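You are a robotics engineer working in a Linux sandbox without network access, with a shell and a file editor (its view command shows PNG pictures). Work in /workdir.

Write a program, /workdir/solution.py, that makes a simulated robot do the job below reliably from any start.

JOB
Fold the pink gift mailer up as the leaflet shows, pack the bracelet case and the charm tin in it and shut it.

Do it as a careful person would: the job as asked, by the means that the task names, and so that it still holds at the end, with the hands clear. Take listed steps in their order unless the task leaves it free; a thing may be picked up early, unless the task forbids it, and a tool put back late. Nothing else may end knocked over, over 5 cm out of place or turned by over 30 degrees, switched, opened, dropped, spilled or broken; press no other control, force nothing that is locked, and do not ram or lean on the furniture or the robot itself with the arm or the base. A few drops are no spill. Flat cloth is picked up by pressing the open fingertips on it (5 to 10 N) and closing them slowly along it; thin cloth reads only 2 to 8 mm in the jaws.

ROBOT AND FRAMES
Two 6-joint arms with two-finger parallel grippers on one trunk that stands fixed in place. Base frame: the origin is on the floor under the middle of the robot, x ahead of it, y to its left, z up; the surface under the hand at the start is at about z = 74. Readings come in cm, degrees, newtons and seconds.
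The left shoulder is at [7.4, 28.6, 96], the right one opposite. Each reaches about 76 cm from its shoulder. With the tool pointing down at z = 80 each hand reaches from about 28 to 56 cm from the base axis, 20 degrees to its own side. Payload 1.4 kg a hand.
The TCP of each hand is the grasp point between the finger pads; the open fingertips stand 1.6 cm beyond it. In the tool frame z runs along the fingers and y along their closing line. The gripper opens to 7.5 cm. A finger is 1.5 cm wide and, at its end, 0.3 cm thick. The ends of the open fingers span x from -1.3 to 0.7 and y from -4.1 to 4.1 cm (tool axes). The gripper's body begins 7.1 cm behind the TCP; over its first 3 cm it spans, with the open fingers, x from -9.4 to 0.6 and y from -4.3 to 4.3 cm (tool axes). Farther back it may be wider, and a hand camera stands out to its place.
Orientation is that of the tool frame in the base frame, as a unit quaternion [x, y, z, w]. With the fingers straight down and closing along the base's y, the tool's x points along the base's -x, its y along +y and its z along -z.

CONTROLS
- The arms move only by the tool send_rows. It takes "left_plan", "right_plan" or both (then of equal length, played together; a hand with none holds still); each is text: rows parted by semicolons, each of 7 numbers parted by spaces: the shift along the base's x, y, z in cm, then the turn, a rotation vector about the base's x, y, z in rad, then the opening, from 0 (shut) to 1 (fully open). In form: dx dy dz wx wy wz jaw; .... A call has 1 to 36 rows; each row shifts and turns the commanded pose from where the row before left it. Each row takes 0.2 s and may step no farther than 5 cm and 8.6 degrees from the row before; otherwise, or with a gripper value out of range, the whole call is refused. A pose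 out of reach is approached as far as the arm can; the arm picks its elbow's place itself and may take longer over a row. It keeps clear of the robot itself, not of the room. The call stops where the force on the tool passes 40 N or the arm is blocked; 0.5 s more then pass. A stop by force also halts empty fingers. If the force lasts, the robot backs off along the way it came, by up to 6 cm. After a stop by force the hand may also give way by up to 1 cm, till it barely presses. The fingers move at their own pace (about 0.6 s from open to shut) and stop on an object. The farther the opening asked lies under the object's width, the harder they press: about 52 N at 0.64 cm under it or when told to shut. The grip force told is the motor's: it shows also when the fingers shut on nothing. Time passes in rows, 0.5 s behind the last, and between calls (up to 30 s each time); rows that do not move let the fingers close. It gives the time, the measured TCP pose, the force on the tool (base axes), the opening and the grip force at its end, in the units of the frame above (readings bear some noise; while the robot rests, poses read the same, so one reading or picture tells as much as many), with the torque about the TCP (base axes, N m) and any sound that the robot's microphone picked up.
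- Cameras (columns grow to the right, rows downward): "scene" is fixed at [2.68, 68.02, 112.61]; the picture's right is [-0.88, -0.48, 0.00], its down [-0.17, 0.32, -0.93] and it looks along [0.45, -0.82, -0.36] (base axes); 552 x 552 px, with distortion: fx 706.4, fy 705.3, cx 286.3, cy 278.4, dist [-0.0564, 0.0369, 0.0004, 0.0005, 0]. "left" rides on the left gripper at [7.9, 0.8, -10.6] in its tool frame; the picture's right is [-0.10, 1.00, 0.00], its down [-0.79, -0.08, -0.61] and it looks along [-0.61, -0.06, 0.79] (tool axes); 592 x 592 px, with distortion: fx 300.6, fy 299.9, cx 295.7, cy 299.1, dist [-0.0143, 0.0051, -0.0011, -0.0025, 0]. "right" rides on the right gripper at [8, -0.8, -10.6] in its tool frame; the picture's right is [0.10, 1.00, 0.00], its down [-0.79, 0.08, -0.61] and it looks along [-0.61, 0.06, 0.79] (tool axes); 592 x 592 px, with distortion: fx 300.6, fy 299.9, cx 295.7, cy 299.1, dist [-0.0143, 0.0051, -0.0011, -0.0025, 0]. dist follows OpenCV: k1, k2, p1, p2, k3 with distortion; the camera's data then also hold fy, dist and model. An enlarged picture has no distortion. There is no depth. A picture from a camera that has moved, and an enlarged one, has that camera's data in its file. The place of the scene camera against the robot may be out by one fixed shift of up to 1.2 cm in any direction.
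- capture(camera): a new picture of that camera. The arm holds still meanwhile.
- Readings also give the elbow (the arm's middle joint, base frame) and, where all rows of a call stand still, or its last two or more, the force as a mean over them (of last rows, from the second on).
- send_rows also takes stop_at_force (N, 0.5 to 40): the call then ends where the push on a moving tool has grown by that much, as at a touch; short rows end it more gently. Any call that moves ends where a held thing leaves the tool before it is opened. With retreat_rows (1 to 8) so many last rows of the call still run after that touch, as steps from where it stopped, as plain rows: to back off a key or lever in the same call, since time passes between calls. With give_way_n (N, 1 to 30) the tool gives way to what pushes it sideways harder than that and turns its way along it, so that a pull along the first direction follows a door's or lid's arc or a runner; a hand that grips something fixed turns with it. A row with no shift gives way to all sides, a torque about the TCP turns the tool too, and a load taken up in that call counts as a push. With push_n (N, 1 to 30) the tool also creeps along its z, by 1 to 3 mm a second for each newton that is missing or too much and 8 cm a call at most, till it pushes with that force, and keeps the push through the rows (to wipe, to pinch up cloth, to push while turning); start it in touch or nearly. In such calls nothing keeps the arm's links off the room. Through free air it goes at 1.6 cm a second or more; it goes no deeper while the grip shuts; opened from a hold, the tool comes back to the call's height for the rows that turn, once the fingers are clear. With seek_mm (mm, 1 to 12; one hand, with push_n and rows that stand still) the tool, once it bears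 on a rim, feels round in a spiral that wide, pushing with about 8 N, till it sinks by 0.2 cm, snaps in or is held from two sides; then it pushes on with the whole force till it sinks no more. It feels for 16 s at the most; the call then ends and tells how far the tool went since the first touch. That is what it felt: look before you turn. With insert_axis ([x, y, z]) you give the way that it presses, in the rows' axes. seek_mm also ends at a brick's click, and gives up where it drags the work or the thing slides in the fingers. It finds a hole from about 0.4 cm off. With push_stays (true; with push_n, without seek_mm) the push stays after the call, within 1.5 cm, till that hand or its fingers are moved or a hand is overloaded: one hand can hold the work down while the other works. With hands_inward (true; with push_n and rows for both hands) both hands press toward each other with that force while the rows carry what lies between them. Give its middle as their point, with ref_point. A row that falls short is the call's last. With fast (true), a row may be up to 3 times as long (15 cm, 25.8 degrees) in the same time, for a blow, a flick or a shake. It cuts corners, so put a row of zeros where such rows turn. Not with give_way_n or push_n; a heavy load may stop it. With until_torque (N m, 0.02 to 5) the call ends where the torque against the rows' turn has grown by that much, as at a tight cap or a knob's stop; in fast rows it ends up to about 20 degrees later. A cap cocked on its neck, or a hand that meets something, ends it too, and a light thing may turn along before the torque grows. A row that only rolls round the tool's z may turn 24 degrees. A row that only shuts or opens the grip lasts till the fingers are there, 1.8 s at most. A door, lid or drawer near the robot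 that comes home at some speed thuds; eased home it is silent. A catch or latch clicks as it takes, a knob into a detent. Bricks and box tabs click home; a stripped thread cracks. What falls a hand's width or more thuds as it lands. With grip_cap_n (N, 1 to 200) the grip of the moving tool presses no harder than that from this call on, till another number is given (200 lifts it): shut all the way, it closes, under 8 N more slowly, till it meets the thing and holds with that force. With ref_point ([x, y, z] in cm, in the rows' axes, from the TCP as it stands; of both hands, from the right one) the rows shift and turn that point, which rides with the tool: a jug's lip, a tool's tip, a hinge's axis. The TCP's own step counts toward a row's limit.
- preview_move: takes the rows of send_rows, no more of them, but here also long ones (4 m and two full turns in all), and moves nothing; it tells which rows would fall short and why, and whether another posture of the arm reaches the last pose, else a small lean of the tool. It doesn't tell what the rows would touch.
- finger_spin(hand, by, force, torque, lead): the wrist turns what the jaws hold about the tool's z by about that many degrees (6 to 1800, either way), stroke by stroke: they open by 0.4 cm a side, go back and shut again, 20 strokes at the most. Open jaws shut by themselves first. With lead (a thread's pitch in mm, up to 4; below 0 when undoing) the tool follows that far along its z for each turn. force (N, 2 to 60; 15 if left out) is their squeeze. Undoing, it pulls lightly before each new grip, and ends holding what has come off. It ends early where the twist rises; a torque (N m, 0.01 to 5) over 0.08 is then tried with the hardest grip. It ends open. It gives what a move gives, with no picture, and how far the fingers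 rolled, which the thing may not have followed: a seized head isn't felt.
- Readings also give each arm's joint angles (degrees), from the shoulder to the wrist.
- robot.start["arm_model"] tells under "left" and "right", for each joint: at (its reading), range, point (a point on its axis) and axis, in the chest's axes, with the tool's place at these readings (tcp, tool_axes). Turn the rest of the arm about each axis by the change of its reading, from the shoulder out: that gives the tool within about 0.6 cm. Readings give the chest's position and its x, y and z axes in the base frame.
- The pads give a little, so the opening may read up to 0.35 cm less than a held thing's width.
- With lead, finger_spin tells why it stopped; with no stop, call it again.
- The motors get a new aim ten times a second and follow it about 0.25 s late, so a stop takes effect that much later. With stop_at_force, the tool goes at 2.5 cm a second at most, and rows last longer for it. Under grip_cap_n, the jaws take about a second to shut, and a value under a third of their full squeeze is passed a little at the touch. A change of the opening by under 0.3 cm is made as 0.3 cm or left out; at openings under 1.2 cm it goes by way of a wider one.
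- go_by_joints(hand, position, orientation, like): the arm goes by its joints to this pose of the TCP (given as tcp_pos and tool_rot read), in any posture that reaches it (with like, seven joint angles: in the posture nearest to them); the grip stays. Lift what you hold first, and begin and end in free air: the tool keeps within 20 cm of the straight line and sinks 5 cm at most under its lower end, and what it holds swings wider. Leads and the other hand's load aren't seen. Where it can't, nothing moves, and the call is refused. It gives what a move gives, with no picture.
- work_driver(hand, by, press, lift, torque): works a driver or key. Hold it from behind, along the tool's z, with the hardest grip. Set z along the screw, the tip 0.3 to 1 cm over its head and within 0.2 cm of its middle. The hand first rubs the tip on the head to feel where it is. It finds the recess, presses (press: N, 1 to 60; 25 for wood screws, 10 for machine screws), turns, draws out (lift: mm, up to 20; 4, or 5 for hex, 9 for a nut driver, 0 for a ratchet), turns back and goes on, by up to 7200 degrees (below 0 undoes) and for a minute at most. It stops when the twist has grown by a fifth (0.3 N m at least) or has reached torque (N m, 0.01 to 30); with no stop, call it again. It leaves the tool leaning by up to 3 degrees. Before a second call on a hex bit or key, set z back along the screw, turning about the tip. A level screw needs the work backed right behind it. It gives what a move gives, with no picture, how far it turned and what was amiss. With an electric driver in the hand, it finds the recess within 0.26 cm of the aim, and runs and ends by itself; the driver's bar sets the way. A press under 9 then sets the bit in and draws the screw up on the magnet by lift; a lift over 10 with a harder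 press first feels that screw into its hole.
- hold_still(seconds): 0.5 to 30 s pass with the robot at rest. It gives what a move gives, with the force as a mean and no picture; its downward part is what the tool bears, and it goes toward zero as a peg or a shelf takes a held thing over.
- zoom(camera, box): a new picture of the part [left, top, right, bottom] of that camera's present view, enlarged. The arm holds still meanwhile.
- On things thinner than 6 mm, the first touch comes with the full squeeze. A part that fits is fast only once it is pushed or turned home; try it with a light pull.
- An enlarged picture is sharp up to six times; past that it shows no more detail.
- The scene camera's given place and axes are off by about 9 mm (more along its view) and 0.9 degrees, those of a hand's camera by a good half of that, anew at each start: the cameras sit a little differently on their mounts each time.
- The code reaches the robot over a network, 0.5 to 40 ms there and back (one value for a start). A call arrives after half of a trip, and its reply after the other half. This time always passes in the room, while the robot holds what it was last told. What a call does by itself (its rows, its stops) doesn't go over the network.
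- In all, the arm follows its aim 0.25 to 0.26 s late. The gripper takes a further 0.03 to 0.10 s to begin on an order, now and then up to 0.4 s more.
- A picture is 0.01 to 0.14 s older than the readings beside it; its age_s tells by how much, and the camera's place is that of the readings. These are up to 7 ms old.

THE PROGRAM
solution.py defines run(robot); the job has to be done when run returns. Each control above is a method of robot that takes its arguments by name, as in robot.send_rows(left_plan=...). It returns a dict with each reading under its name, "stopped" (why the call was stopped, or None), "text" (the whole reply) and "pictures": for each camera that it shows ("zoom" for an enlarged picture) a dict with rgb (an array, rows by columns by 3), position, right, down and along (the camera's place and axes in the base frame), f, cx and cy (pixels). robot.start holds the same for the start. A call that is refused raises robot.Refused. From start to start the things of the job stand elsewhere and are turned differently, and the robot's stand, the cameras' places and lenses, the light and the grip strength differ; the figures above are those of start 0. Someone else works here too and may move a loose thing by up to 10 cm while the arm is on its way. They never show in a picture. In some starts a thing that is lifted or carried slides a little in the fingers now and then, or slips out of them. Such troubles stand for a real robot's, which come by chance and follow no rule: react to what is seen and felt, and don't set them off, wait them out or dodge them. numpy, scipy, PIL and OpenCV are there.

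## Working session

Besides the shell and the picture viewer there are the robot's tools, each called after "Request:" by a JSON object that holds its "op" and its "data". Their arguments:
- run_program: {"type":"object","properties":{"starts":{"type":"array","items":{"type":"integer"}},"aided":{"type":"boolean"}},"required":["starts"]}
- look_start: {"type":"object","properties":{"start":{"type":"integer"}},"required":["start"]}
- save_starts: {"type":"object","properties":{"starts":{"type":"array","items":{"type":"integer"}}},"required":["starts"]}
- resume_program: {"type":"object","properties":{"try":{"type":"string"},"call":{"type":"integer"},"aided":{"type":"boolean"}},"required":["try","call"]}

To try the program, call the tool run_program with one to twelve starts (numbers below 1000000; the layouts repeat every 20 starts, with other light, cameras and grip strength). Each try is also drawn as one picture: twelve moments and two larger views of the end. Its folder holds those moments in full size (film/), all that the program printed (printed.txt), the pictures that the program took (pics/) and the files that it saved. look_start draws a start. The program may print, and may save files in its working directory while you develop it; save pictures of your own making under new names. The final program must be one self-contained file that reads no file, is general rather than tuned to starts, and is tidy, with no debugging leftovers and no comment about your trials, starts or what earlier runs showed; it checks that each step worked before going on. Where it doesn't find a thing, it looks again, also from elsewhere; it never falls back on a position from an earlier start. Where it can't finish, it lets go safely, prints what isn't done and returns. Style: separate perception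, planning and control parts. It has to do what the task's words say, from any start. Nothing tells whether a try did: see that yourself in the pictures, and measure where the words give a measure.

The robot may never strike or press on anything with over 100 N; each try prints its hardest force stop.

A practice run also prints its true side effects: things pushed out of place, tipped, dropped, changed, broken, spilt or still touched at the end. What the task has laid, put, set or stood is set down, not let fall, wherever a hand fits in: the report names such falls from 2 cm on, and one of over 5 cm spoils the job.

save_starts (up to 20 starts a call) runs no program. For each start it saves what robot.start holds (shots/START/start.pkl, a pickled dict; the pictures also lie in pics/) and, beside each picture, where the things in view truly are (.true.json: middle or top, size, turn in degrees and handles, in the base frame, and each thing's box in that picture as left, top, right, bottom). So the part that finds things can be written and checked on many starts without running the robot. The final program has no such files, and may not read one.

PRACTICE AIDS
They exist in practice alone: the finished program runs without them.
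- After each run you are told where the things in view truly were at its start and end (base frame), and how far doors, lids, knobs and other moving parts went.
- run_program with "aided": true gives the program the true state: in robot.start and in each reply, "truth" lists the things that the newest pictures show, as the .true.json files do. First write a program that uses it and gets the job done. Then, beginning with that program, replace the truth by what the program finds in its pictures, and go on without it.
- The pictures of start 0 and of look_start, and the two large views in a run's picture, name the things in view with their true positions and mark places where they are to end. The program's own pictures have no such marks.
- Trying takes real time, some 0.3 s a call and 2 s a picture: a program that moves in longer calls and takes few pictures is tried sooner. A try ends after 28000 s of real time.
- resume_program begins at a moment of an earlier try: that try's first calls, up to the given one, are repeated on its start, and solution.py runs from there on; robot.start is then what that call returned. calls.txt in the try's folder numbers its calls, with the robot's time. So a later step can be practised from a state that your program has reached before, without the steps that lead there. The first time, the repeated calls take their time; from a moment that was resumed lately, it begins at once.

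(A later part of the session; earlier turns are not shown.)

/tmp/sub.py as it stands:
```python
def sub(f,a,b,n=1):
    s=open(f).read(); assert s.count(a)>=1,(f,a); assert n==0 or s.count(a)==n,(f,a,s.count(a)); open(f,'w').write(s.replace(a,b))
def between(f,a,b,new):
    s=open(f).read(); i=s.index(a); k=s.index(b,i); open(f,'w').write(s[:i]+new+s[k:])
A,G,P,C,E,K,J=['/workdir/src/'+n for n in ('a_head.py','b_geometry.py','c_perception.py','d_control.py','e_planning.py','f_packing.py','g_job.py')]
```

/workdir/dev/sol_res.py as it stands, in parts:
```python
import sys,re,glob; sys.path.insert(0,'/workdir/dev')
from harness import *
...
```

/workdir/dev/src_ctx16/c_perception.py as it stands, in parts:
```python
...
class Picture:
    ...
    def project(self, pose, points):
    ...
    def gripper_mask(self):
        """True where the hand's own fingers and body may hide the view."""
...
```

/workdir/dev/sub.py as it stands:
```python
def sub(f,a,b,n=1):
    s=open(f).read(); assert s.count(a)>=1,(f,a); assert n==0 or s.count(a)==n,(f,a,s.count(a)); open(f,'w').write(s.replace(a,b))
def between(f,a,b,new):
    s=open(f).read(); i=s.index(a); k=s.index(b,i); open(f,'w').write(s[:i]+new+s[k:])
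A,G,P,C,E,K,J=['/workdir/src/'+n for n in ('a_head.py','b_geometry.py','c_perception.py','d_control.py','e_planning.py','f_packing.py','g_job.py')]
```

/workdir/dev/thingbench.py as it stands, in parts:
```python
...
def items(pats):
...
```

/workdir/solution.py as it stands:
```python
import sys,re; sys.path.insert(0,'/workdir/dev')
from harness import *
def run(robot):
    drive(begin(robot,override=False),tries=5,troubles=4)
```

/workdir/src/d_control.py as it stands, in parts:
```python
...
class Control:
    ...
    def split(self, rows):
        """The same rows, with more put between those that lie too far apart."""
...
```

```bash
cd /workdir; sed -n 1,330p src/e_planning.py
```

```text
# =============================================================================
# Planning
# =============================================================================

OWN = {"left": 1, "right": -1}
OTHER = {"left": "right", "right": "left"}
SETTING_TIME = 8.0
ROLLED_WALL = 1.2       # the most that the jaws read on the front wall with its inner wall down
EAR_BERTH = 3.7         # how far outside an ear the finger comes down
SIGHT = vec(1.7, 0, 16.7)       # the tool point in the middle of the camera's clear view
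FLANK = TIP + (-1.2, -0.9, -2.0)        # a tool point on the outside of a shut finger


def tool_pose(point, heading, lean=0.0, toward=0.0, ref=TIP):
    """The tool with its point ref at a place, turned by heading and leaning toward a bearing."""
    rotation = turn(vec(-sin(toward), cos(toward), 0), lean) @ turn(EZ, heading) @ FINGERS_DOWN
    return frame(rotation, np.asarray(point, float) - rotation @ ref)


def fingertip(side, gap):
    """The tool point at the end of one finger."""
    return TIP + (0, side * (gap / 2 + 0.12), 0)


def on_table(point, heading, lean=0.0, toward=0.0, jaw=None, push=(0, 0, 0), ref=TIP):
    """A station in the base's axes, with its height from the table."""
    return Station(tool_pose(np.add(point, (0, 0, TABLE)), heading, lean, toward, ref), jaw, push, ref)


def touches(station, points, margin=0.3):
    """Whether the hand at a station would meet any of these points."""
    x, y, z = carry(invert(station.pose), points).T
    depth, beside = TIP[2] - z + margin, np.abs(y) - station.jaw / 2
    fingers = ((depth > 0) & (x > -0.6 - 1.02 * depth - margin) & (x < 0.8 + margin)
               & (beside > -margin) & (beside < 0.35 + 0.35 * depth + margin) & (depth < 9))
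    body = (depth >= 9) & (depth < 26) & (x > -9.7) & (x < np.where(depth > 10.6, 11.3, 1)) & (np.abs(y) < 4.8)
    return (fingers | body).any()


class Crease:
    """The place where a panel that lies on the table is worked: on its hinge, facing out by a bearing."""

    def __init__(self, x, y, bearing, width):
        self.origin, self.bearing, self.width = vec(x, y, 0), bearing, width
        self.out = vec(cos(bearing), sin(bearing), 0)

    def point(self, out, up):
        return self.origin + out * self.out + up * EZ


class Mover:
    """Ways of the hands about the mailer, and looks at it."""

    def __init__(self, robot):
        self.control = Control(robot)
        self.estimate = self.control.estimate
        self.parked = {}
        self.mount_known = set()
        self.sightings = {}
        self.lost = False
        self.fixed = set()      # hinges that are held in place
        self.unsure = {}        # hinges that the next look has to find, each within a range
        self.hoped = {}         # angles at which the next look may show them held
        self.surveys = 0

    @property
    def pose(self):
        return self.estimate.mean[Estimate.POSE].copy()

    @property
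    def room(self):
        return self.control.room

    @property
    def locked(self):
        return "front" in self.fixed

    @property
    def closed(self):
        return "lid" in self.fixed

    def angle(self, hinge):
        return self.estimate.angles[hinge]

    def loose(self, hinge):
        """Whether a crease is free to move: not held in place, nor shut in by the raised front wall."""
        return hinge not in self.fixed and not (hinge.endswith("front ear") and self.angle("front") > 25)

    def at(self, point, heading, lean=0.0, toward=0.0, jaw=None, push=(0, 0, 0), ref=TIP, mailer=None):
        """A station in the mailer's axes, with its height from the table."""
        x, y, yaw = self.pose if mailer is None else mailer
        base = frame(turn(EZ, yaw), (x, y, TABLE))
        return Station(base @ tool_pose(point, heading, lean, toward, ref), jaw, base[:3, :3] @ vec(*push), ref)

    def folded(self, panel, **angles):
        """A panel's pose in the mailer's axes, with some hinges at other angles."""
        return panel_frames(frame(None, EZ * CARD / 2), {**self.estimate.angles, **angles})[panel]

    def travel_height(self):
        """A height at which the fingertips clear the mailer as it stands."""
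        frames = self.estimate.frames()
        return 3.0 + max(carry(frames[name], np.c_[panel.outline, np.zeros(len(panel.outline))])[:, 2].max()
                         for name, panel in PANELS.items())

    def raised(self, hand, station, height):
        """A station lifted to a height, and leant if it is out of reach or too near the stands there."""
        point = vec(*station.point[:2], max(height, station.point[2]))
        axis = unit(np.cross(EZ, self.control.arms[hand].points[0] - point))
        rotations = [turn(axis, lean) @ station.pose[:3, :3] for lean in (0, 8, 16, 24, -8, -16)]
        return min((Station(frame(rotation, point - rotation @ station.ref), station.jaw, ref=station.ref) for rotation in rotations),
                   key=lambda leant: self.control.crowding(hand, leant))

    def rise(self, hand, height=None):
        now, height = self.control.station[hand], height or self.travel_height()
        if carry(now.pose, TIP)[2] < height - 0.5:
            self.control.move(hand, self.raised(hand, now, height), exact=False)

    def come_over(self, hand, station, height=None):
        height = height or self.travel_height()
        self.rise(hand, height)
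        self.control.swing(**{hand: self.raised(hand, station, height)})

    def park(self, *hands):
        """Takes hands out to their own sides."""
        away = [hand for hand in hands if self.control.station[hand] is not self.parked.get(hand)]
        for hand in away:
            self.rise(hand, self.travel_height() + 3)
        if away:
            self.control.swing(**{hand: on_table((29, OWN[hand] * 38, 18), -OWN[hand] * 20) for hand in away})
        self.parked.update({hand: self.control.station[hand] for hand in away})

    def hold_down(self, hand, x, y, heading, lean, toward, force=20):
        def press(height, push=0):
            return self.at((x, y, height), heading, lean, toward, 0, (0, 0, -push))

        self.come_over(hand, press(2))
        self.control.move(hand, press(1.2))
        self.control.bear_down(hand, press(CARD, force))

    def let_go(self, hand, jaw=4):
        self.control.grip(hand, jaw, rows=3)
        self.rise(hand)

    def back_off(self):
        """Hand by hand, lets go of the card, draws back along the fingers and lifts them clear."""
        control = self.control
        for hand in HANDS:
            now = control.station[hand]
            with suppress(Trouble):
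                if carry(now.pose, TIP)[2] < self.travel_height() - 0.5:
                    free = Station(now.pose, min(control.opening(hand) + 2.5, JAW) * (control.opening(hand) > 0.12), ref=now.ref)
                    control.move(hand, free, rest=4, exact=False, grip_cap_n=200)
                    control.move(hand, free.shifted(-4 * now.pose[:3, 2]), step=1.5, exact=False)
            with suppress(Trouble):
                self.rise(hand)

    @contextmanager
    def guarded(self):
        """Frames a piece of work, and backs off if it goes wrong."""
        try:
            yield
        except Trouble as trouble:
            print(f"Backing off: {trouble}.")
            self.back_off()

    # ---- looking

    @contextmanager
    def checked(self, hand, y, changed=None, side=1):
        """Frames a piece of work, and looks at what came of it even if it went wrong."""
        with self.guarded():
            yield
        self.look(hand, y, changed, side)

    def within_reach(self, hand, view):
        """A view, moved toward the middle of the hand's range for as far as it must be."""
        way = vec(36, OWN[hand] * 10, view.point[2] + 3) - view.point
        for share in np.linspace(0, 1, 9):
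            moved = self.raised(hand, view.shifted(share * way), 0)
            if self.control.crowding(hand, moved) < 0.5:
                break
        return moved

    def standing(self, *hinges):
        """Where to look for those of some folded creases that may have been brushed."""
        return {hinge: (self.angle(hinge) - 32, min(self.angle(hinge) + 10, 102)) for hinge in hinges
                if self.angle(hinge) > 45 and self.loose(hinge)}

    def fix(self, angles):
        """Notes that some hinges are held at these angles."""
        for hinge, angle in angles.items():
            self.estimate.expect(hinge, angle, 0.5)
            self.unsure.pop(hinge, None)
        self.fixed.update(angles)

    def picture_from(self, hand, station):
        self.control.swing(**{hand: station})
        if hand not in self.mount_known and self.estimate.see_fingertips(self.control.picture(hand, (170, 190, 430, 450))):
            self.mount_known.add(hand)
        return self.control.picture(hand)

    def look(self, hand, y, changed=None, side=1, alone=True):
        """Looks down on the mailer at y from two sides and brings the estimate up to date."""
        s = OWN[hand]
        self.unsure.update(changed or {})
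        if alone:
            self.rise(hand)
            self.park(OTHER[hand])
        for back in (0, 9):
            views = [self.at((0, y, 3 + back / 2), -s * 90, 14 + back, s * 90, JAW, ref=SIGHT),
                     self.at((2.5 * side - 1.5, y, 3 + back / 2), -s * 15, 10 + back, s * 150, JAW, ref=SIGHT)]
            self.rise(hand)
            pictures = [self.picture_from(hand, self.within_reach(hand, view)) for view in views]
            self.estimate.loosen(1.0, 3.0)
            for hinge in HINGES:
                self.estimate.slacken(hinge, 1.5 if self.angle(hinge) > 3 and hinge not in self.fixed else 0.2)
            if self.hoped and self.estimate.shows(pictures, self.hoped):
                self.fix(self.hoped)
            if self.closed or self.estimate.track(pictures, self.unsure):
                self.unsure, self.hoped, self.lost = {}, {}, False
                return pictures
        raise Trouble("the mailer is not where it was seen")

    def pictures_of_table(self):
        """Pictures of the whole table, from somewhat other places each time."""
        pictures, (dx, swerve) = [], ((0, 0), (-2, -25), (2, 25))[self.surveys % 3]
        self.surveys += 1
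        for hand in HANDS:
            self.park(*HANDS)
            s = OWN[hand]
            for x, y, heading in ((40, 10, -20), (28, 6, -35), (38, 24, -90), (36, 52, -75)):
                views = [self.raised(hand, on_table((x + k * dx, s * y, 18), s * (heading + k * swerve), jaw=JAW), self.travel_height())
                         for k in (1, 0)]
                pictures.append(self.picture_from(hand, min(views, key=lambda view: self.control.crowding(hand, view))))
        self.park(*HANDS)
        return sorted(pictures, key=lambda picture: -(picture.contrast.colour > 0).sum())

    def note_things(self, pictures, things):
        """Keeps the best sighting of each thing; returns the things that were seen."""
        seen = []
        for thing in things:
            fit, place, yaw = max((thing.find(*view) for view in self.estimate.views(pictures)), key=lambda f: f[0])
            if fit > 0.78:
                self.sightings[thing] = (place, yaw)
                seen.append(thing)
        return seen

    def survey(self):
        """Finds the blank, the free part of the table and the things to pack."""
        pictures = self.pictures_of_table()
        if not self.estimate.fit_pose(pictures):
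            raise Trouble("the flat mailer is not to be seen")
        things = [(self.sightings[thing][0], thing.radius) for thing in self.note_things(pictures, THINGS)]
        self.control.room = Room(self.estimate.views(pictures), surface_points(self.estimate.frames(), 1.0), things)
        self.lost = False

    def find_mailer(self):
        """Looks all over the table for the mailer, and at every crease that may have given way."""
        pictures = self.pictures_of_table()
        for hinge, angle in self.estimate.angles.items():
            if angle > 3 and self.loose(hinge):
                self.unsure.setdefault(hinge, (max(angle - 30, 0), angle + 14))
        self.estimate.loosen(10, 15)
        self.estimate.track(pictures, self.unsure)
        self.look("left", 0)
        self.look("right", -16)

    def calibrate(self):
        """Learns each arm's errors from close pictures of the blank, in postures like those of the work."""
        x = min(38, self.room.stands[np.abs(self.room.y) < 22].min() - 13)
        self.estimate.loosen(1.0, 3.0)
        for hand in ("right", "left"):
            self.park(OTHER[hand])
            s = OWN[hand]
            for dx, y, z, heading, lean, toward in ((3, 16, 8, 0, 40, 90), (6, 12, 6, 10, 10, 170), (0, 2, 8, -95, 25, 90),
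                                                    (7, 8, 6, -80, 5, 150), (-8, 8, 6, -85, 0, 0), (0, 8, 8, -60, 15, -90)):
                station = on_table((x + dx, s * y + self.pose[1] - 5, z), s * heading, lean, s * toward, JAW)
                if not self.control.crowding(hand, station):
                    self.estimate.fit_pose([self.picture_from(hand, station)])


class Folder(Mover):
    """The folds."""

    def lift_edge(self, hand, crease, heading):
        """Bends a flat panel up: one fingertip pins its parent while the other pad carries its edge."""
        control, width, span, force = self.control, crease.width, JAW - 0.85, max(26 - 2 * self.control.overloads, 22)
        inner = -np.sign(vec(-sin(heading), cos(heading), 0) @ crease.out)

        def pinch(roll, gap, press, jaw, height=0.0):
            return self.at(crease.point(width - span, CARD + height), heading, roll, crease.bearing + 180,
                           jaw, (0, 0, -press), fingertip(inner, gap))

        def squeeze(roll, jaw, lift):
            above = roll + 4 * (control.opening(hand) < JAW - 0.5)
            path = [(above, control.station[hand].jaw)] * 2 + [(above, JAW)] * 2 + [(roll, JAW)] * 2 + [(roll, jaw)] * 4
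            return control.press_along(hand, [pinch(r, span - 0.2, force, opening) for r, opening in path], lift, chunk=10)

        def edge(angle):
            return vec(held - width * (1 - cos(angle)) + 0.15 * sin(angle), width * sin(angle) - 0.15 * cos(angle) - 0.15)

        self.come_over(hand, pinch(2, JAW, 0, JAW))
        control.move(hand, pinch(2, JAW, 0, JAW, 1.4), grip_cap_n=13)
        lift = control.bear_down(hand, pinch(2, JAW, force, JAW), 0.8)
        for roll in np.arange(2, -4.5, -1.2):
            lift = squeeze(roll, span - 1.1, lift)
            if control.opening(hand) > span - 0.9:
                break
        for deeper in (1.8, 1.1):
            caught, roll = control.opening(hand), roll - deeper
            lift = squeeze(roll, width - 1, lift)
            if control.opening(hand) < caught + 0.15:
                break
        gap = held = control.opening(hand)
        offset, slant = edge(0) @ vec(sin(2.6), cos(2.6)), roll + 2.6
        for angles in ((4, 8, 12), (16, 20, 24), (27, 30, 33)):
            if control.opening(hand) < max(gap, width) - 0.6:
                break
            stations = []
            for angle in angles:
                gap = np.sqrt(edge(angle) @ edge(angle) - offset ** 2)
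                roll = slant + np.degrees(np.arctan2(*edge(angle)[::-1]) - np.arctan2(offset, gap))
                stations.append(pinch(roll, gap, force, width - 1))
            lift = control.press_along(hand, stations, lift)
        else:
            control.wait(SETTING_TIME / 2)
        control.move(hand, pinch(roll, JAW, 8, JAW, lift / 2), pinch(min(roll, 12), JAW, 5, JAW),
                     pinch(np.clip(roll, 0, 10), JAW, 0, JAW, 3), step=0.8)
```

```bash
cd /workdir; sed -n 330,620p src/e_planning.py
```

```text
    def fold_over(self, hand, crease, heading, lean, toward, start, end, push):
        """Carries a lifted panel over, well past upright, and lets the crease set."""
        control, width = self.control, crease.width

        def finger(out, up, push=(0, 0)):
            return self.at(crease.point(out, up), heading, lean, toward, 0, push[0] * crease.out + push[1] * EZ)

        def on_edge(angle):
            return finger(width * cos(angle) + 0.45, low + max(width * sin(angle) - 0.95, 0), (angle / 30 - push, 2))

        def on_face(angle, force=0):
            radius = width - np.interp(angle, (100, 150), (0.9, 1.5))
            return finger(radius * cos(angle), CARD / 2 + radius * sin(angle), (-force * sin(angle), force * cos(angle)))

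        low = 0.5
        if start < 25:
            self.come_over(hand, finger(-2.5, 3))
            control.move(hand, finger(-2.5, 2), grip_cap_n=200)
            low = control.feel_down(hand, finger(-2.5, CARD), 0.9) + 0.05
            control.move(hand, finger(-2.5, 4.5), finger(width + 1.5, 4.5))
        else:
            self.come_over(hand, finger(width + 1.5, 3))
        control.move(hand, finger(width + 1.5, 2), grip_cap_n=200)
        control.move(hand, finger(width + 1.4, low), finger(width * cos(start) + 0.5, low),
                     *[on_edge(a) for a in np.arange(start, 66, 10)], step=0.6)
        control.move(hand, *[on_face(a, 3 + max(110 - a, 0) / 15) for a in [*range(80, end, 10), end]], step=1.5)
        control.settle(hand, on_face(end, 3))
        control.wait(SETTING_TIME)
        control.move(hand, *[on_face(a) for a in range(end - 10, int(0.6 * end) - 10, -10)], finger(3.5, width - 0.9), step=1.5)

    def grip_side(self, hand, side, y):
        """Takes a standing side wall by its top edge and keeps it nearly upright."""
        def grip(angle, jaw):
            station = self.at((side * (SIDE_X + 3.0 / np.tan(np.radians(angle))), y, 4.0), -OWN[hand] * 90, 35,
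                              OWN[hand] * 90, jaw)
            tilt = small_frame(0.0, self.estimate.floor[:3, 1] * side * 4, station.point)
            return Station(tilt @ station.pose, jaw)

        angle = self.estimate.angles[SIDES[side] + " side"]
        self.come_over(hand, grip(angle, 4))
        self.control.move(hand, grip(angle, 4), step=2, grip_cap_n=30)
        self.control.move(hand, grip(86, 0), rest=5)

    @staticmethod
    def at_ear(side, end, angle, force=0.0, clear=0.7):
        """The place of a shut finger so far clear of an ear's outer face."""
        along, normal = vec(-side * sin(angle), end * cos(angle), 0), vec(side * cos(angle), end * sin(angle), 0)
        point = vec(side * (SIDE_X + 0.15), end * EAR_Y, 2.5) + np.interp(angle, (90, 140), (4.8, 3.9)) * along + clear * normal
        return point, -end * 90, 38, end * 90, 0, -force * normal

    def sweep_ear(self, hand, side, end, start, stop):
        """Sweeps an ear in, well past square, and lets the crease set."""
        control = self.control

        def finger(*place):
            return self.at(*self.at_ear(side, end, *place))

        self.come_over(hand, finger(start, 0, EAR_BERTH))
        control.move(hand, finger(start, 0, EAR_BERTH))
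        if control.trail(hand)[2] > 0.9:
            raise Trouble("the finger came down on the ear")
        control.move(hand, *[finger(a, max(a, 0) / 70) for a in [*np.arange(start, stop, 15), stop]], step=1.0)
        control.settle(hand, finger(stop, stop / 70))
        control.wait(SETTING_TIME)
        control.move(hand, *[finger(a) for a in (120, 100, 80, 60)], step=1.5)

    def astride_front(self, z, jaw, push=0):
        """The left hand's fingers on either side of the front wall."""
        return self.at((0, 7.3, z), 0, jaw=jaw, push=(0, 0, -push))

    def roll_front(self):
        """Stands the front wall up and rolls its inner wall down over the ears; ends with both between the left fingers."""
        control = self.control

        def side_grip(x, z, jaw, push=0):
            return self.at((-x, -1.8, z), 90, 30, -90, jaw, (0, 0, -push))

        def finger(y, z, gap=0.0, which=-1):
            return self.at((0, y, z), 0, 48, 90, gap, ref=fingertip(which, gap))

        def on_inner(roll, inner, radius, lean):
            """One fingertip presses the inner wall while the other backs the front wall."""
            panel = self.folded("inner", front=90, roll=roll, inner=inner)
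            point = carry(panel, (0, INNER_Y + radius, -0.3))
            gap = np.clip((7.95 - point[1]) / cos(lean) + 0.6, 3 if roll + inner < 140 else 0, JAW)
            return self.at(point, 0, lean, 90, gap, 18 / (radius + 0.6) * panel[:3, 2], fingertip(-1, gap))

        flat = self.angle("front") < 25
        self.come_over("left", finger(21.5, 9))
        self.come_over("right", side_grip(9.3, 8, 4))
        control.move("right", side_grip(9.3, 1.6, 4), step=2, grip_cap_n=40)
        control.move("right", side_grip(SIDE_X, 1.3, 0), rest=5)
        control.move("right", side_grip(SIDE_X, 1.3, 0, 18))
        if flat:
            control.move("left", finger(21.5, 2), grip_cap_n=60)
            control.move("left", finger(20.5, 0.5), finger(18.8, 0.5), finger(18.0, 1.6), step=0.6)
            control.move("left", finger(15.4, 5.4), finger(12, 8.4), finger(8.6, 9.6, 3), step=0.8)
            for stage in ((12, 18, 3.2, 48), (28, 26, 3.2, 46), (40, 36, 3.1, 42)):
                control.move("left", on_inner(*stage), step=0.5)
        else:
            control.move("left", finger(20, 9, JAW, 1), finger(16, 2.4, JAW, 1), grip_cap_n=60)
            control.move("left", finger(8.2, 2.6, JAW, 1), step=0.8)
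        for stage in ((48, 44, 2.8, 38), (54, 56, 2.9, 32), (62, 68, 3.4, 26), (68, 78, 3.8, 16), (70, 92, 3.7, 7), (70, 102, 3.7, 3)):
            control.move("left", on_inner(*stage), step=0.5)
        control.move("left", self.astride_front(2.3, 1.4), rest=3, grip_cap_n=12)
        control.move("left", self.astride_front(1.8, 0.2), rest=6, step=0.6, grip_cap_n=20)
        for _ in range(4):
            if control.opening("left") > ROLLED_WALL:       # the tabs are wedged on the floor: take the wall lower down
                gap = control.opening("left") + 1
                control.move("left", self.astride_front(2, gap), self.astride_front(2, gap), self.astride_front(0.9, gap, 4),
                             step=0.5, grip_cap_n=200)
                control.grip("left", 0)
        if control.opening("left") > ROLLED_WALL:
            raise Trouble("the inner wall does not come up to the front wall")
        control.move("right", side_grip(SIDE_X, 1.5, 0), rest=2)
        control.grip("right", 3, rows=3)
        control.move("right", side_grip(SIDE_X, 9, 3))

    def across_front(self, z, push=0, lean=64):
        """The flank of a right finger laid across the top of the rolled wall."""
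        return self.at((-4.4, 7.0, z), -25, lean, -105, 0, (0, -0.1 * push, -push), FLANK)

    def work_wall_down(self):
        """The right hand bears on top of the rolled wall while the left works the inner wall to and fro over its slots."""
        control = self.control
        control.swing(right=self.across_front(11).shifted(-6 * EY))
        control.move("right", self.across_front(8))
        control.move("right", self.across_front(6.7), step=0.5)
        for push, lean, squeeze in ((14, 64, 10), (21, 64, 10), (26, 64, 10), (26, 66, 10), (29, 66, 20), (29, 68, 10), (32, 68, 30)):
            control.move("right", self.across_front(6.3, push, lean), step=0.5, rest=1)
            control.move("left", self.astride_front(2.0, 1.3), rest=4, grip_cap_n=60)
            control.move("left", self.astride_front(2.0, 0.2), rest=6, grip_cap_n=squeeze)
            control.move("left", self.astride_front(1.6, 0.2, 15), rest=2)
            if control.clicked:
                break
        control.grip("left", 0.2, rows=2, grip_cap_n=40)
        control.move("right", self.across_front(6.7), self.across_front(9), step=1)
        control.move("right", self.across_front(11).shifted(-8 * EY))
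        self.park("right")
        control.move("left", self.astride_front(2.0, 2.5), rest=3, grip_cap_n=60)
        self.let_go("left", 4)

    def press_front(self, *places):
        """Presses straight down on the front wall's top, at one y after another till its tabs are home."""
        control = self.control

        def on_top(y, z, push=0):
            return self.at((0, y, z), -90, 10, -90, 0, (0, 0, -push))

        self.come_over("left", on_top(places[0], 9))
        for y in places:
            control.move("left", on_top(y, 7.6), step=1, grip_cap_n=200)
            control.bear_down("left", on_top(y, WALL + CARD, 28), 1.2)
            control.wait(SETTING_TIME / 2)
            slipped_off = carry(control.pose("left"), TIP)[2] < TABLE + WALL - 0.9
            control.move("left", on_top(y, 7.6), step=1)
            if control.clicked and not slipped_off:
                break

    def pinch_front(self):
        """The left hand holds the tray down by its front wall."""
        self.come_over("left", self.astride_front(8, 4))
        self.control.move("left", self.astride_front(3.8, 4), step=2, grip_cap_n=20)
        self.control.grip("left", 0)
        self.control.move("left", self.astride_front(3.8, 0, 5))

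    def lid_point(self, panel, y, back, lid, flap=0.0, out=0.0):
        """A point on the middle line of a panel behind the floor, so far off its outer face (mailer axes)."""
        return carry(self.folded(panel, back=back, lid=lid, flap=flap), (0, y, -out))

    def lid_lies(self):
        """Whether the lid's end is too near the table for a finger to pass under it."""
        return self.lid_point("lid", FLAP_Y, self.angle("back"), self.angle("lid"))[2] < 2.1

    def lift_lid(self):
        """Lifts the lid by its flap till it stays off the table."""
        control, flap = self.control, self.estimate.angles["flap"]

        def grip(back, jaw, depth=2.3):
            lid = min(back / 2, 8)
            lean = max(90 - flap - back - lid, -16)
            return self.at(self.lid_point("flap", FLAP_END + depth, back, lid, 90 - lean - back - lid), 0, lean, -90, jaw)

        self.come_over("right", grip(0, 3, -2))
        control.move("right", grip(0, 3, -2), grip(0, 3), step=1.5, grip_cap_n=30)
        control.grip("right", 0)
        control.move("right", *[grip(back, 0) for back in range(6, 43, 6)], step=1.5, exact=False)
        control.wait(4)
        control.move("right", *[grip(back, 0) for back in (36, 30, 24, 18)], step=1.5, exact=False)
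        control.grip("right", 3, rows=3)
        control.move("right", grip(18, 3, -3))

    def behind_lid(self, back, lid, radius, lean=48):
        """The right fingertips on the lid's outer face, so far from its hinge."""
        return self.at(self.lid_point("lid", LID_Y - radius, back, lid, out=0.45), 0, lean, -90, 0)

    def raise_back(self):
        """Takes the lid from below and pushes the back wall upright."""
        control, angles, lean = self.control, self.estimate.angles, 48
        along, under = vec(0, sin(lean), -cos(lean)), vec(0, -cos(lean), -sin(lean))

        def finger(point):
            return self.at(np.maximum(point, (0, -99, 1.3)), 0, lean, -90, 0)

        def under_end(rise):
            end = self.lid_point("lid", FLAP_Y, angles["back"] + 0.6 * rise, angles["lid"] + 0.4 * rise)
            return end + 2 * along + 0.65 * under

        rises = np.arange(0, 76 - angles["back"] - angles["lid"], 6)
        if len(rises):
            start = under_end(0) + (0, -0.5, -0.7)
            self.come_over("right", finger(start - 7 * EY))
            control.move("right", finger(start - 7 * EY + 2 * EZ), step=2)
            control.move("right", finger(start - 4 * EY), step=0.8)
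            control.settle("right", finger(start - 4 * EY), tries=1, within=0.3)
            control.move("right", control.station["right"].shifted(4 * self.estimate.floor[:3, 1]), step=1)
            control.move("right", *[finger(under_end(rise)) for rise in rises], finger((0, -14, 14)), step=1.5)
        else:
            self.come_over("right", finger((0, -17, 12)), TABLE + 14)
        for point in ((0, -11.4, 10), (0, -10, 5), (0, -8.2, 5)):
            control.move("right", finger(point), step=1.5)
        control.settle("right", finger((0, -8.2, 5)), tries=1)

    def on_lid(self, angle, radius, lean=48, gap=0.0, force=None):
        """A right fingertip that presses the lid so far from its hinge, with the back wall upright."""
        force = 22 / radius if force is None else force
        return self.at(self.lid_point("lid", LID_Y - radius, 90, angle, out=0.2), 0, lean, -90, gap,
                       force * vec(0, cos(angle), -sin(angle)), fingertip(1, gap))

    def astride_lid(self, angle, force=None):
        """One right finger presses the lid while the other backs the back wall."""
        return self.on_lid(angle, np.interp(angle, (60, 75, 90), (6.5, 7.0, 7.3)), np.interp(angle, (60, 90), (38, 12)), JAW, force)

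    def backstop(self, held, z=5.3, lean=55, gap=1.8, push=0):
        """A left finger before the front wall, with the mailer where that hand held it."""
        return self.at((0, 7.7, z), 0, lean, 90, gap, (0, -push, 0), fingertip(1, gap), held)

    def set_backstop(self, held):
        """The left hand lets go of the front wall and leans out of the lid's way, but keeps the tray from sliding."""
        self.control.move("left", self.backstop(held, 3.8, 0, 1.2), rest=2)
        self.control.move("left", *[self.backstop(held, z, lean, 3) for z, lean in ((4.2, 0), (5.2, 15), (5.3, 55))],
                          self.backstop(held), step=1)

    def bend_lid(self, held):
        """With the back wall pushed upright: bends the lid over, and opens the fingers to stand astride its hinge."""
        control, on_lid = self.control, self.on_lid
        control.move("right", self.behind_lid(78, 0, 0.0), self.behind_lid(80, 3, 6), on_lid(5, 7.5), on_lid(15, 7.5), step=1)
        self.set_backstop(held)
        control.move("right", *[on_lid(angle, 7.5) for angle in (25, 35, 42, 52)], step=0.8)
        control.move("right", on_lid(54, 7.3, 24), on_lid(54, 7, 24, JAW), step=0.8, rest=3)

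    def catch_lid(self, held):
        """Comes from behind at a lid that has sprung half open, and pushes the back wall upright with the lower finger."""
        def lower_finger(y, push=0):
            return self.at((0, y, 4.6), 0, 64, -90, JAW, (0, push, 0), fingertip(-1, JAW))

        self.set_backstop(held)
        self.come_over("right", lower_finger(-18.5), TABLE + 12)
        self.control.move("right", lower_finger(-18.5), step=2)
        self.control.move("right", lower_finger(-11), lower_finger(-8, 4), step=0.8)
        self.control.settle("right", lower_finger(-8, 4), tries=2)

    def tuck_flap(self, held):
        """With the tray set between both hands: brings the lid down with its flap behind the front wall."""
        control, astride = self.control, self.astride_lid

        def tip(y, z, push=0):
            return self.at((0, y + slid, z), 0, 55, 90, 0, (0, -push, 0), mailer=held)

        def on_flap(angle):
            return tip(*self.lid_point("flap", FLAP_Y - 3.5, 90, 59, angle, out=0.3)[1:], max(angle - 65, 0) / 14)

        control.move("right", astride(60), step=0.8)
        control.move("left", self.backstop(held, 4.9, push=8))
        control.settle("right", astride(60))
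        slid = control.trail("left")[1]
        control.move("left", tip(12.5, 6.5), tip(14, 11), tip(12, 14.5), on_flap(35), step=2)
        control.move("left", *[on_flap(angle) for angle in (50, 60, 70, 80, 90, 100, 112)], step=0.8)
        lag = control.trail("left")[1]
        control.move_both(step=0.8, left=[tip(y - lag, z, 3) for y, z in ((5.4, 9.1), (5.6, 7.9), (6.1, 7.3), (6.7, 7.2))],
                          right=[astride(angle, 5) for angle in (66, 72, 77, 80)])
        control.move("left", tip(12, 8.5), step=1.5)
        control.move("right", astride(84, 8), step=0.6)
        control.wait(4)
        control.move("right", astride(80, 0), step=0.6)
        control.move("right", astride(80, 0).shifted((0, -1.5, 0)), astride(80, 0).shifted((0, -5, 8)), step=1.5)
```

```bash
cd /workdir; python3 dev/thingbench.py 'runs/098_start215/thing_*.pkl' 'runs/098_start218/thing_*.pkl'; ls runs/098_start215 | head -80
```

```text
098_start215/thing_770.pkl  | d81 0.59 [ 0.6 -1.6] -5
098_start215/thing_788.pkl  | d65 0.67 [ 0.6 -1.3] 2 | d37 0.98 [ 0.5 -0.4] 0
098_start215/thing_790.pkl  | d29 0.99 [ 0.5 -0.5] -0
098_start215/thing_793.pkl  | d19 0.99 [ 0.6 -0.5] -0
098_start215/thing_816.pkl  | d29 0.99 [ 0.7 -0. ] 1
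098_start215/thing_843.pkl  | d30 0.99 [ 0.  -0.7] -1
098_start218/thing_023.pkl  | d61 0.77 [0.  0.9] 1
098_start218/thing_670.pkl  | d43 0.92 [0.4 0.4] -1 | d33 0.88 [0.8 0.5] -0 | d61 0.80 [0.5 0.2] -1 | d40 1.00 [0.7 0.2] -1
098_start218/thing_672.pkl  | d28 1.00 [0.8 0.5] -1
098_start218/thing_675.pkl  | d18 1.00 [0.6 0.5] -1
098_start218/thing_699.pkl  | d28 0.85 [0.8 0.6] -1
098_start218/thing_725.pkl  | d30 0.94 [1.  0.1] -1
false [(0.63, '098_start215/thing_770.pkl'), (0.6, '098_start215/thing_770.pkl'), (0.59, '098_start218/thing_652.pkl'), (0.59, '098_start215/thing_023.pkl'), (0.58, '098_start218/thing_670.pkl'), (0.58, '098_start218/thing_652.pkl')]
calls.txt
ck_000.pkl
ck_023.pkl
ck_107.pkl
ck_131.pkl
ck_153.pkl
ck_243.pkl
ck_339.pkl
ck_359.pkl
ck_378.pkl
ck_434.pkl
ck_455.pkl
ck_522.pkl
ck_544.pkl
ck_600.pkl
ck_657.pkl
ck_714.pkl
ck_816.pkl
ck_843.pkl
ck_894.pkl
film
film.png
log.txt
look_081.pkl
look_131.pkl
look_153.pkl
look_188.pkl
look_211.pkl
look_243.pkl
look_280.pkl
look_307.pkl
look_339.pkl
look_359.pkl
look_378.pkl
look_415.pkl
look_434.pkl
look_455.pkl
look_522.pkl
look_544.pkl
look_568.pkl
look_600.pkl
look_625.pkl
look_657.pkl
look_681.pkl
look_714.pkl
look_751.pkl
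look_814.pkl
look_841.pkl
look_859.pkl
pics
printed.txt
shut_894.pkl
shut_915.pkl
solution.py
thing_023.pkl
thing_770.pkl
thing_788.pkl
thing_790.pkl
thing_793.pkl
thing_816.pkl
thing_819.pkl
thing_822.pkl
thing_843.pkl
```

```bash
cd /workdir; cat > /tmp/sv.py <<'E'
import sys; sys.path.insert(0,'/workdir/dev')
from harness import *
d=pickle.load(open(sys.argv[1],'rb')); T=d['T']
ims=[]
for p,cam in d['views']:
    im=p.rgb.copy(); m=p.gripper_mask(); im[m]=im[m]//2+np.array([0,0,60],np.uint8)
    for th in THINGS:
        if th.name in T:
            px=p.project(cam,vec(*T[th.name]['centre']))
            cv2.circle(im,tuple(int(v) for v in np.clip(px,-1000,2000)),25,(255,255,0),1)
    cv2.putText(im,p.hand+str(cam[:3,3].round(0)),(10,20),0,0.6,(255,255,255),2)
    ims.append(cv2.resize(im,(450,450)))
while len(ims)%4: ims.append(np.zeros_like(ims[0]))
cv2.imwrite('/tmp/sv.png',np.vstack([np.hstack(ims[i:i+4]) for i in range(0,len(ims),4)])[:,:,::-1])
print({k:(np.round(v['centre'],1),v['yaw']) for k,v in T.items() if k in [t.name for t in THINGS]})
E
python3 /tmp/sv.py runs/098_start215/thing_023.pkl
```

```text
{'bracelet case': (array([ 48.2, -43.5,  74.9]), -16.0), 'charm tin': (array([41.7, 36.6, 74.8]), -91.0)}
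```

View /tmp/sv.png

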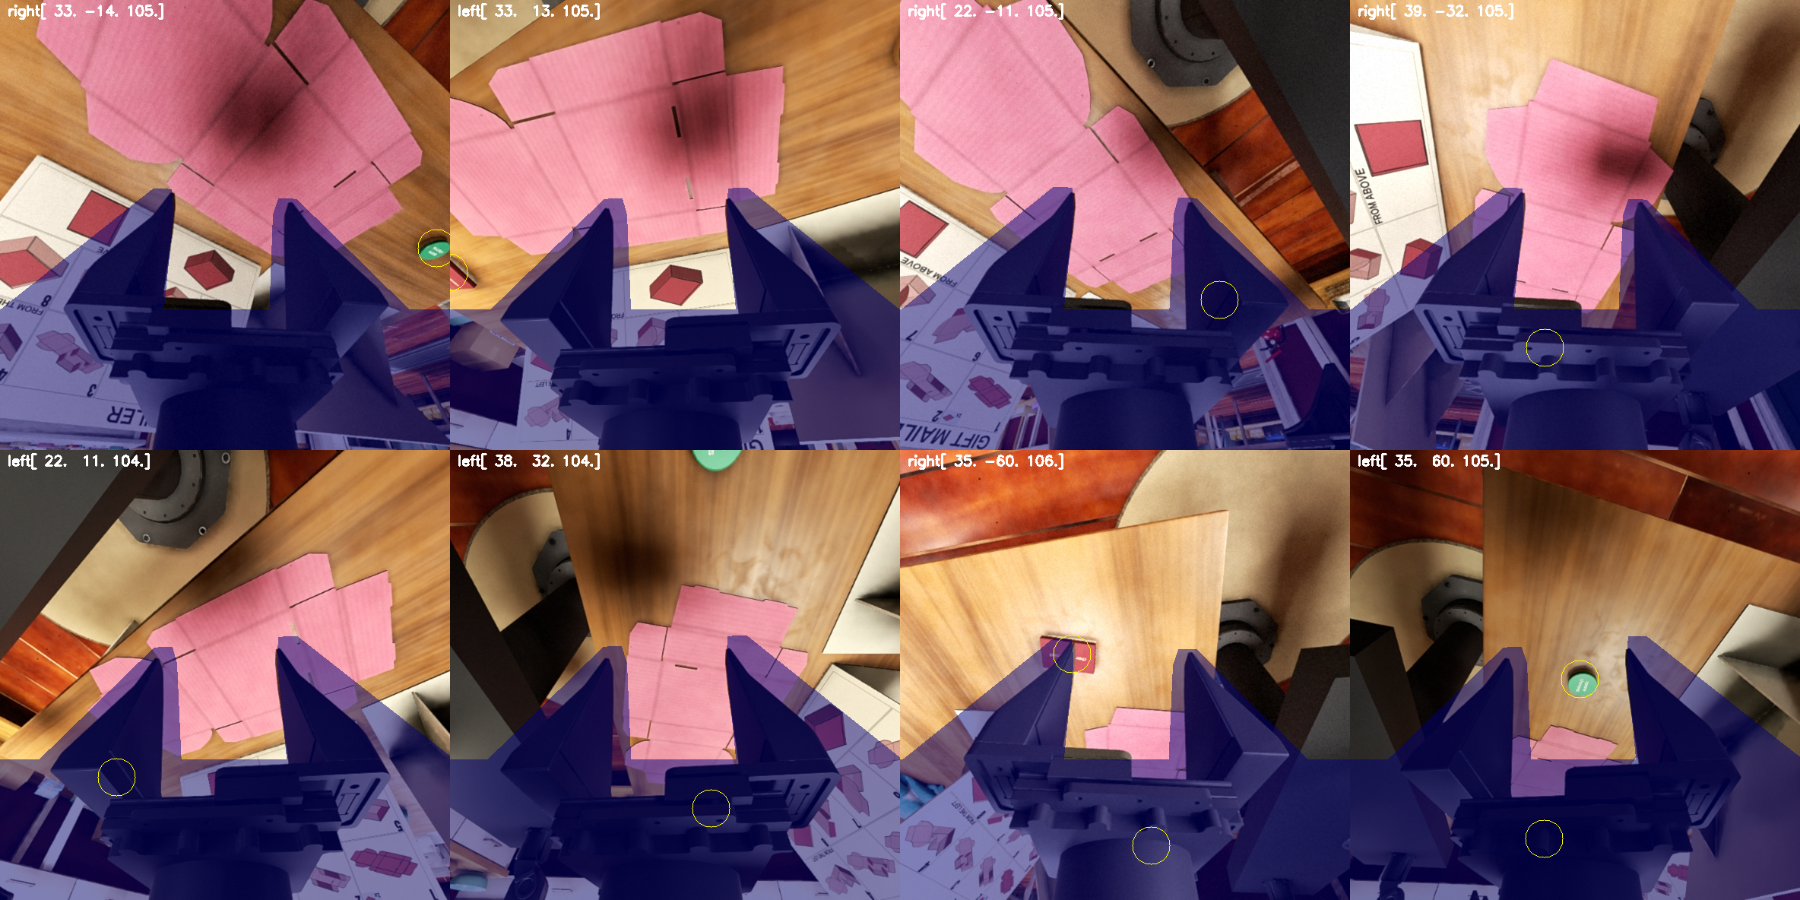

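```bash
cd /workdir; cp -r src dev/src_ctx17; python3 - <<'E'
import sys; sys.path.insert(0,'dev')
from sub import *
sub(E,"((40, 10, -20), (28, 6, -35), (38, 24, -90), (36, 52, -75))","((40, 10, -20), (28, 6, -35), (38, 24, -90), (39, 39, -85), (36, 52, -75))")
E
cat src/*.py > solution.py; python3 - <<'E'
import ast,re,collections
s=open('/workdir/solution.py').read(); t=ast.parse(s)
names=set()
for n in ast.walk(t):
    if isinstance(n,(ast.FunctionDef,ast.ClassDef)): names.add(n.name)
    if isinstance(n,ast.Name) and isinstance(n.ctx,ast.Store): names.add(n.id)
    if isinstance(n,ast.Attribute) and isinstance(n.ctx,ast.Store): names.add(n.attr)
    if isinstance(n,ast.arg): names.add(n.arg)
    if isinstance(n,ast.alias): names.add(n.asname or n.name)
for n in sorted(names):
    if len(re.findall(r'\b'+re.escape(n)+r'\b',s))<2: print('once',n)
# unused locals
for f in ast.walk(t):
    if isinstance(f,ast.FunctionDef):
        st={n.id for n in ast.walk(f) if isinstance(n,ast.Name) and isinstance(n.ctx,ast.Store)}|{a.arg for a in f.args.args}
        ld={n.id for n in ast.walk(f) if isinstance(n,ast.Name) and isinstance(n.ctx,ast.Load)}
        u=st-ld-{'_','self'}
        if u: print(f.name,u)
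print(max(map(len,s.split('\n'))))
E
grep -n "#" solution.py | grep -v "# ===\|# ----" | head -60; python3 -c "import pyflakes" 2>&1
```

```text
once run
136
27:# Geometry
88:# Mailer axes: origin in the middle of the floor panel's thickness, x toward the
89:# far side wall, y toward the front wall, z up.  Outlines are those of the flat blank.
166:GIRTHS = vec(0.6, 0.6, 0.6, 0.6, 3.0, 0.4, 0.4, 5.0, 5.5, 5.0)      # about those points, the fingertips, forearm and wrist
167:LEAST_ELBOW = 26.0  # on a straighter arm the joints' friction reads as a great force
168:LEVER = 15.0        # the length, in cm, that counts as much as a turn of one radian
230:# Perception
617:WIDE_TO_FINE = (40, 40, 30, 20, 12, 8, 5, 4, 3, 3)      # how far edges are sought, pixels
623:    ARM_SPREAD = np.r_[[0.5, 0.7, 1.0, 2.5, 2.5, 2.5],      # joint offsets
624:                       [0.0, 0.04, 0.06, 0.35, 0.35, 0.3],   # sag per N m
625:                       [0.9, 0.9, 0.5, 0.6, 0.6, 0.5],       # place of the shoulder
626:                       [0.45, 0.45, 0.45, 0.4, 0.4, 0.4]]    # place of the camera
843:# Control
848:SERVO_GIVE = 1 / vec(5.2, 5.2, 5.2, 0.35, 0.35, 0.35)    # degrees per N m
1138:# Planning
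1144:ROLLED_WALL = 1.2       # the most that the jaws read on the front wall with its inner wall down
1145:EAR_BERTH = 3.7         # how far outside an ear the finger comes down
1146:SIGHT = vec(1.7, 0, 16.7)       # the tool point in the middle of the camera's clear view
1147:FLANK = TIP + (-1.2, -0.9, -2.0)        # a tool point on the outside of a shut finger
1197:        self.fixed = set()      # hinges that are held in place
1198:        self.unsure = {}        # hinges that the next look has to find, each within a range
1199:        self.hoped = {}         # angles at which the next look may show them held
1573:            if control.opening("left") > ROLLED_WALL:       # the tabs are wedged on the floor: take the wall lower down
1755:GENTLE_GRIP = 24        # newtons; the full squeeze would crush a thing
Traceback (most recent call last):
  File "<string>", line 1, in <module>
    import pyflakes
ModuleNotFoundError: No module named 'pyflakes'
```

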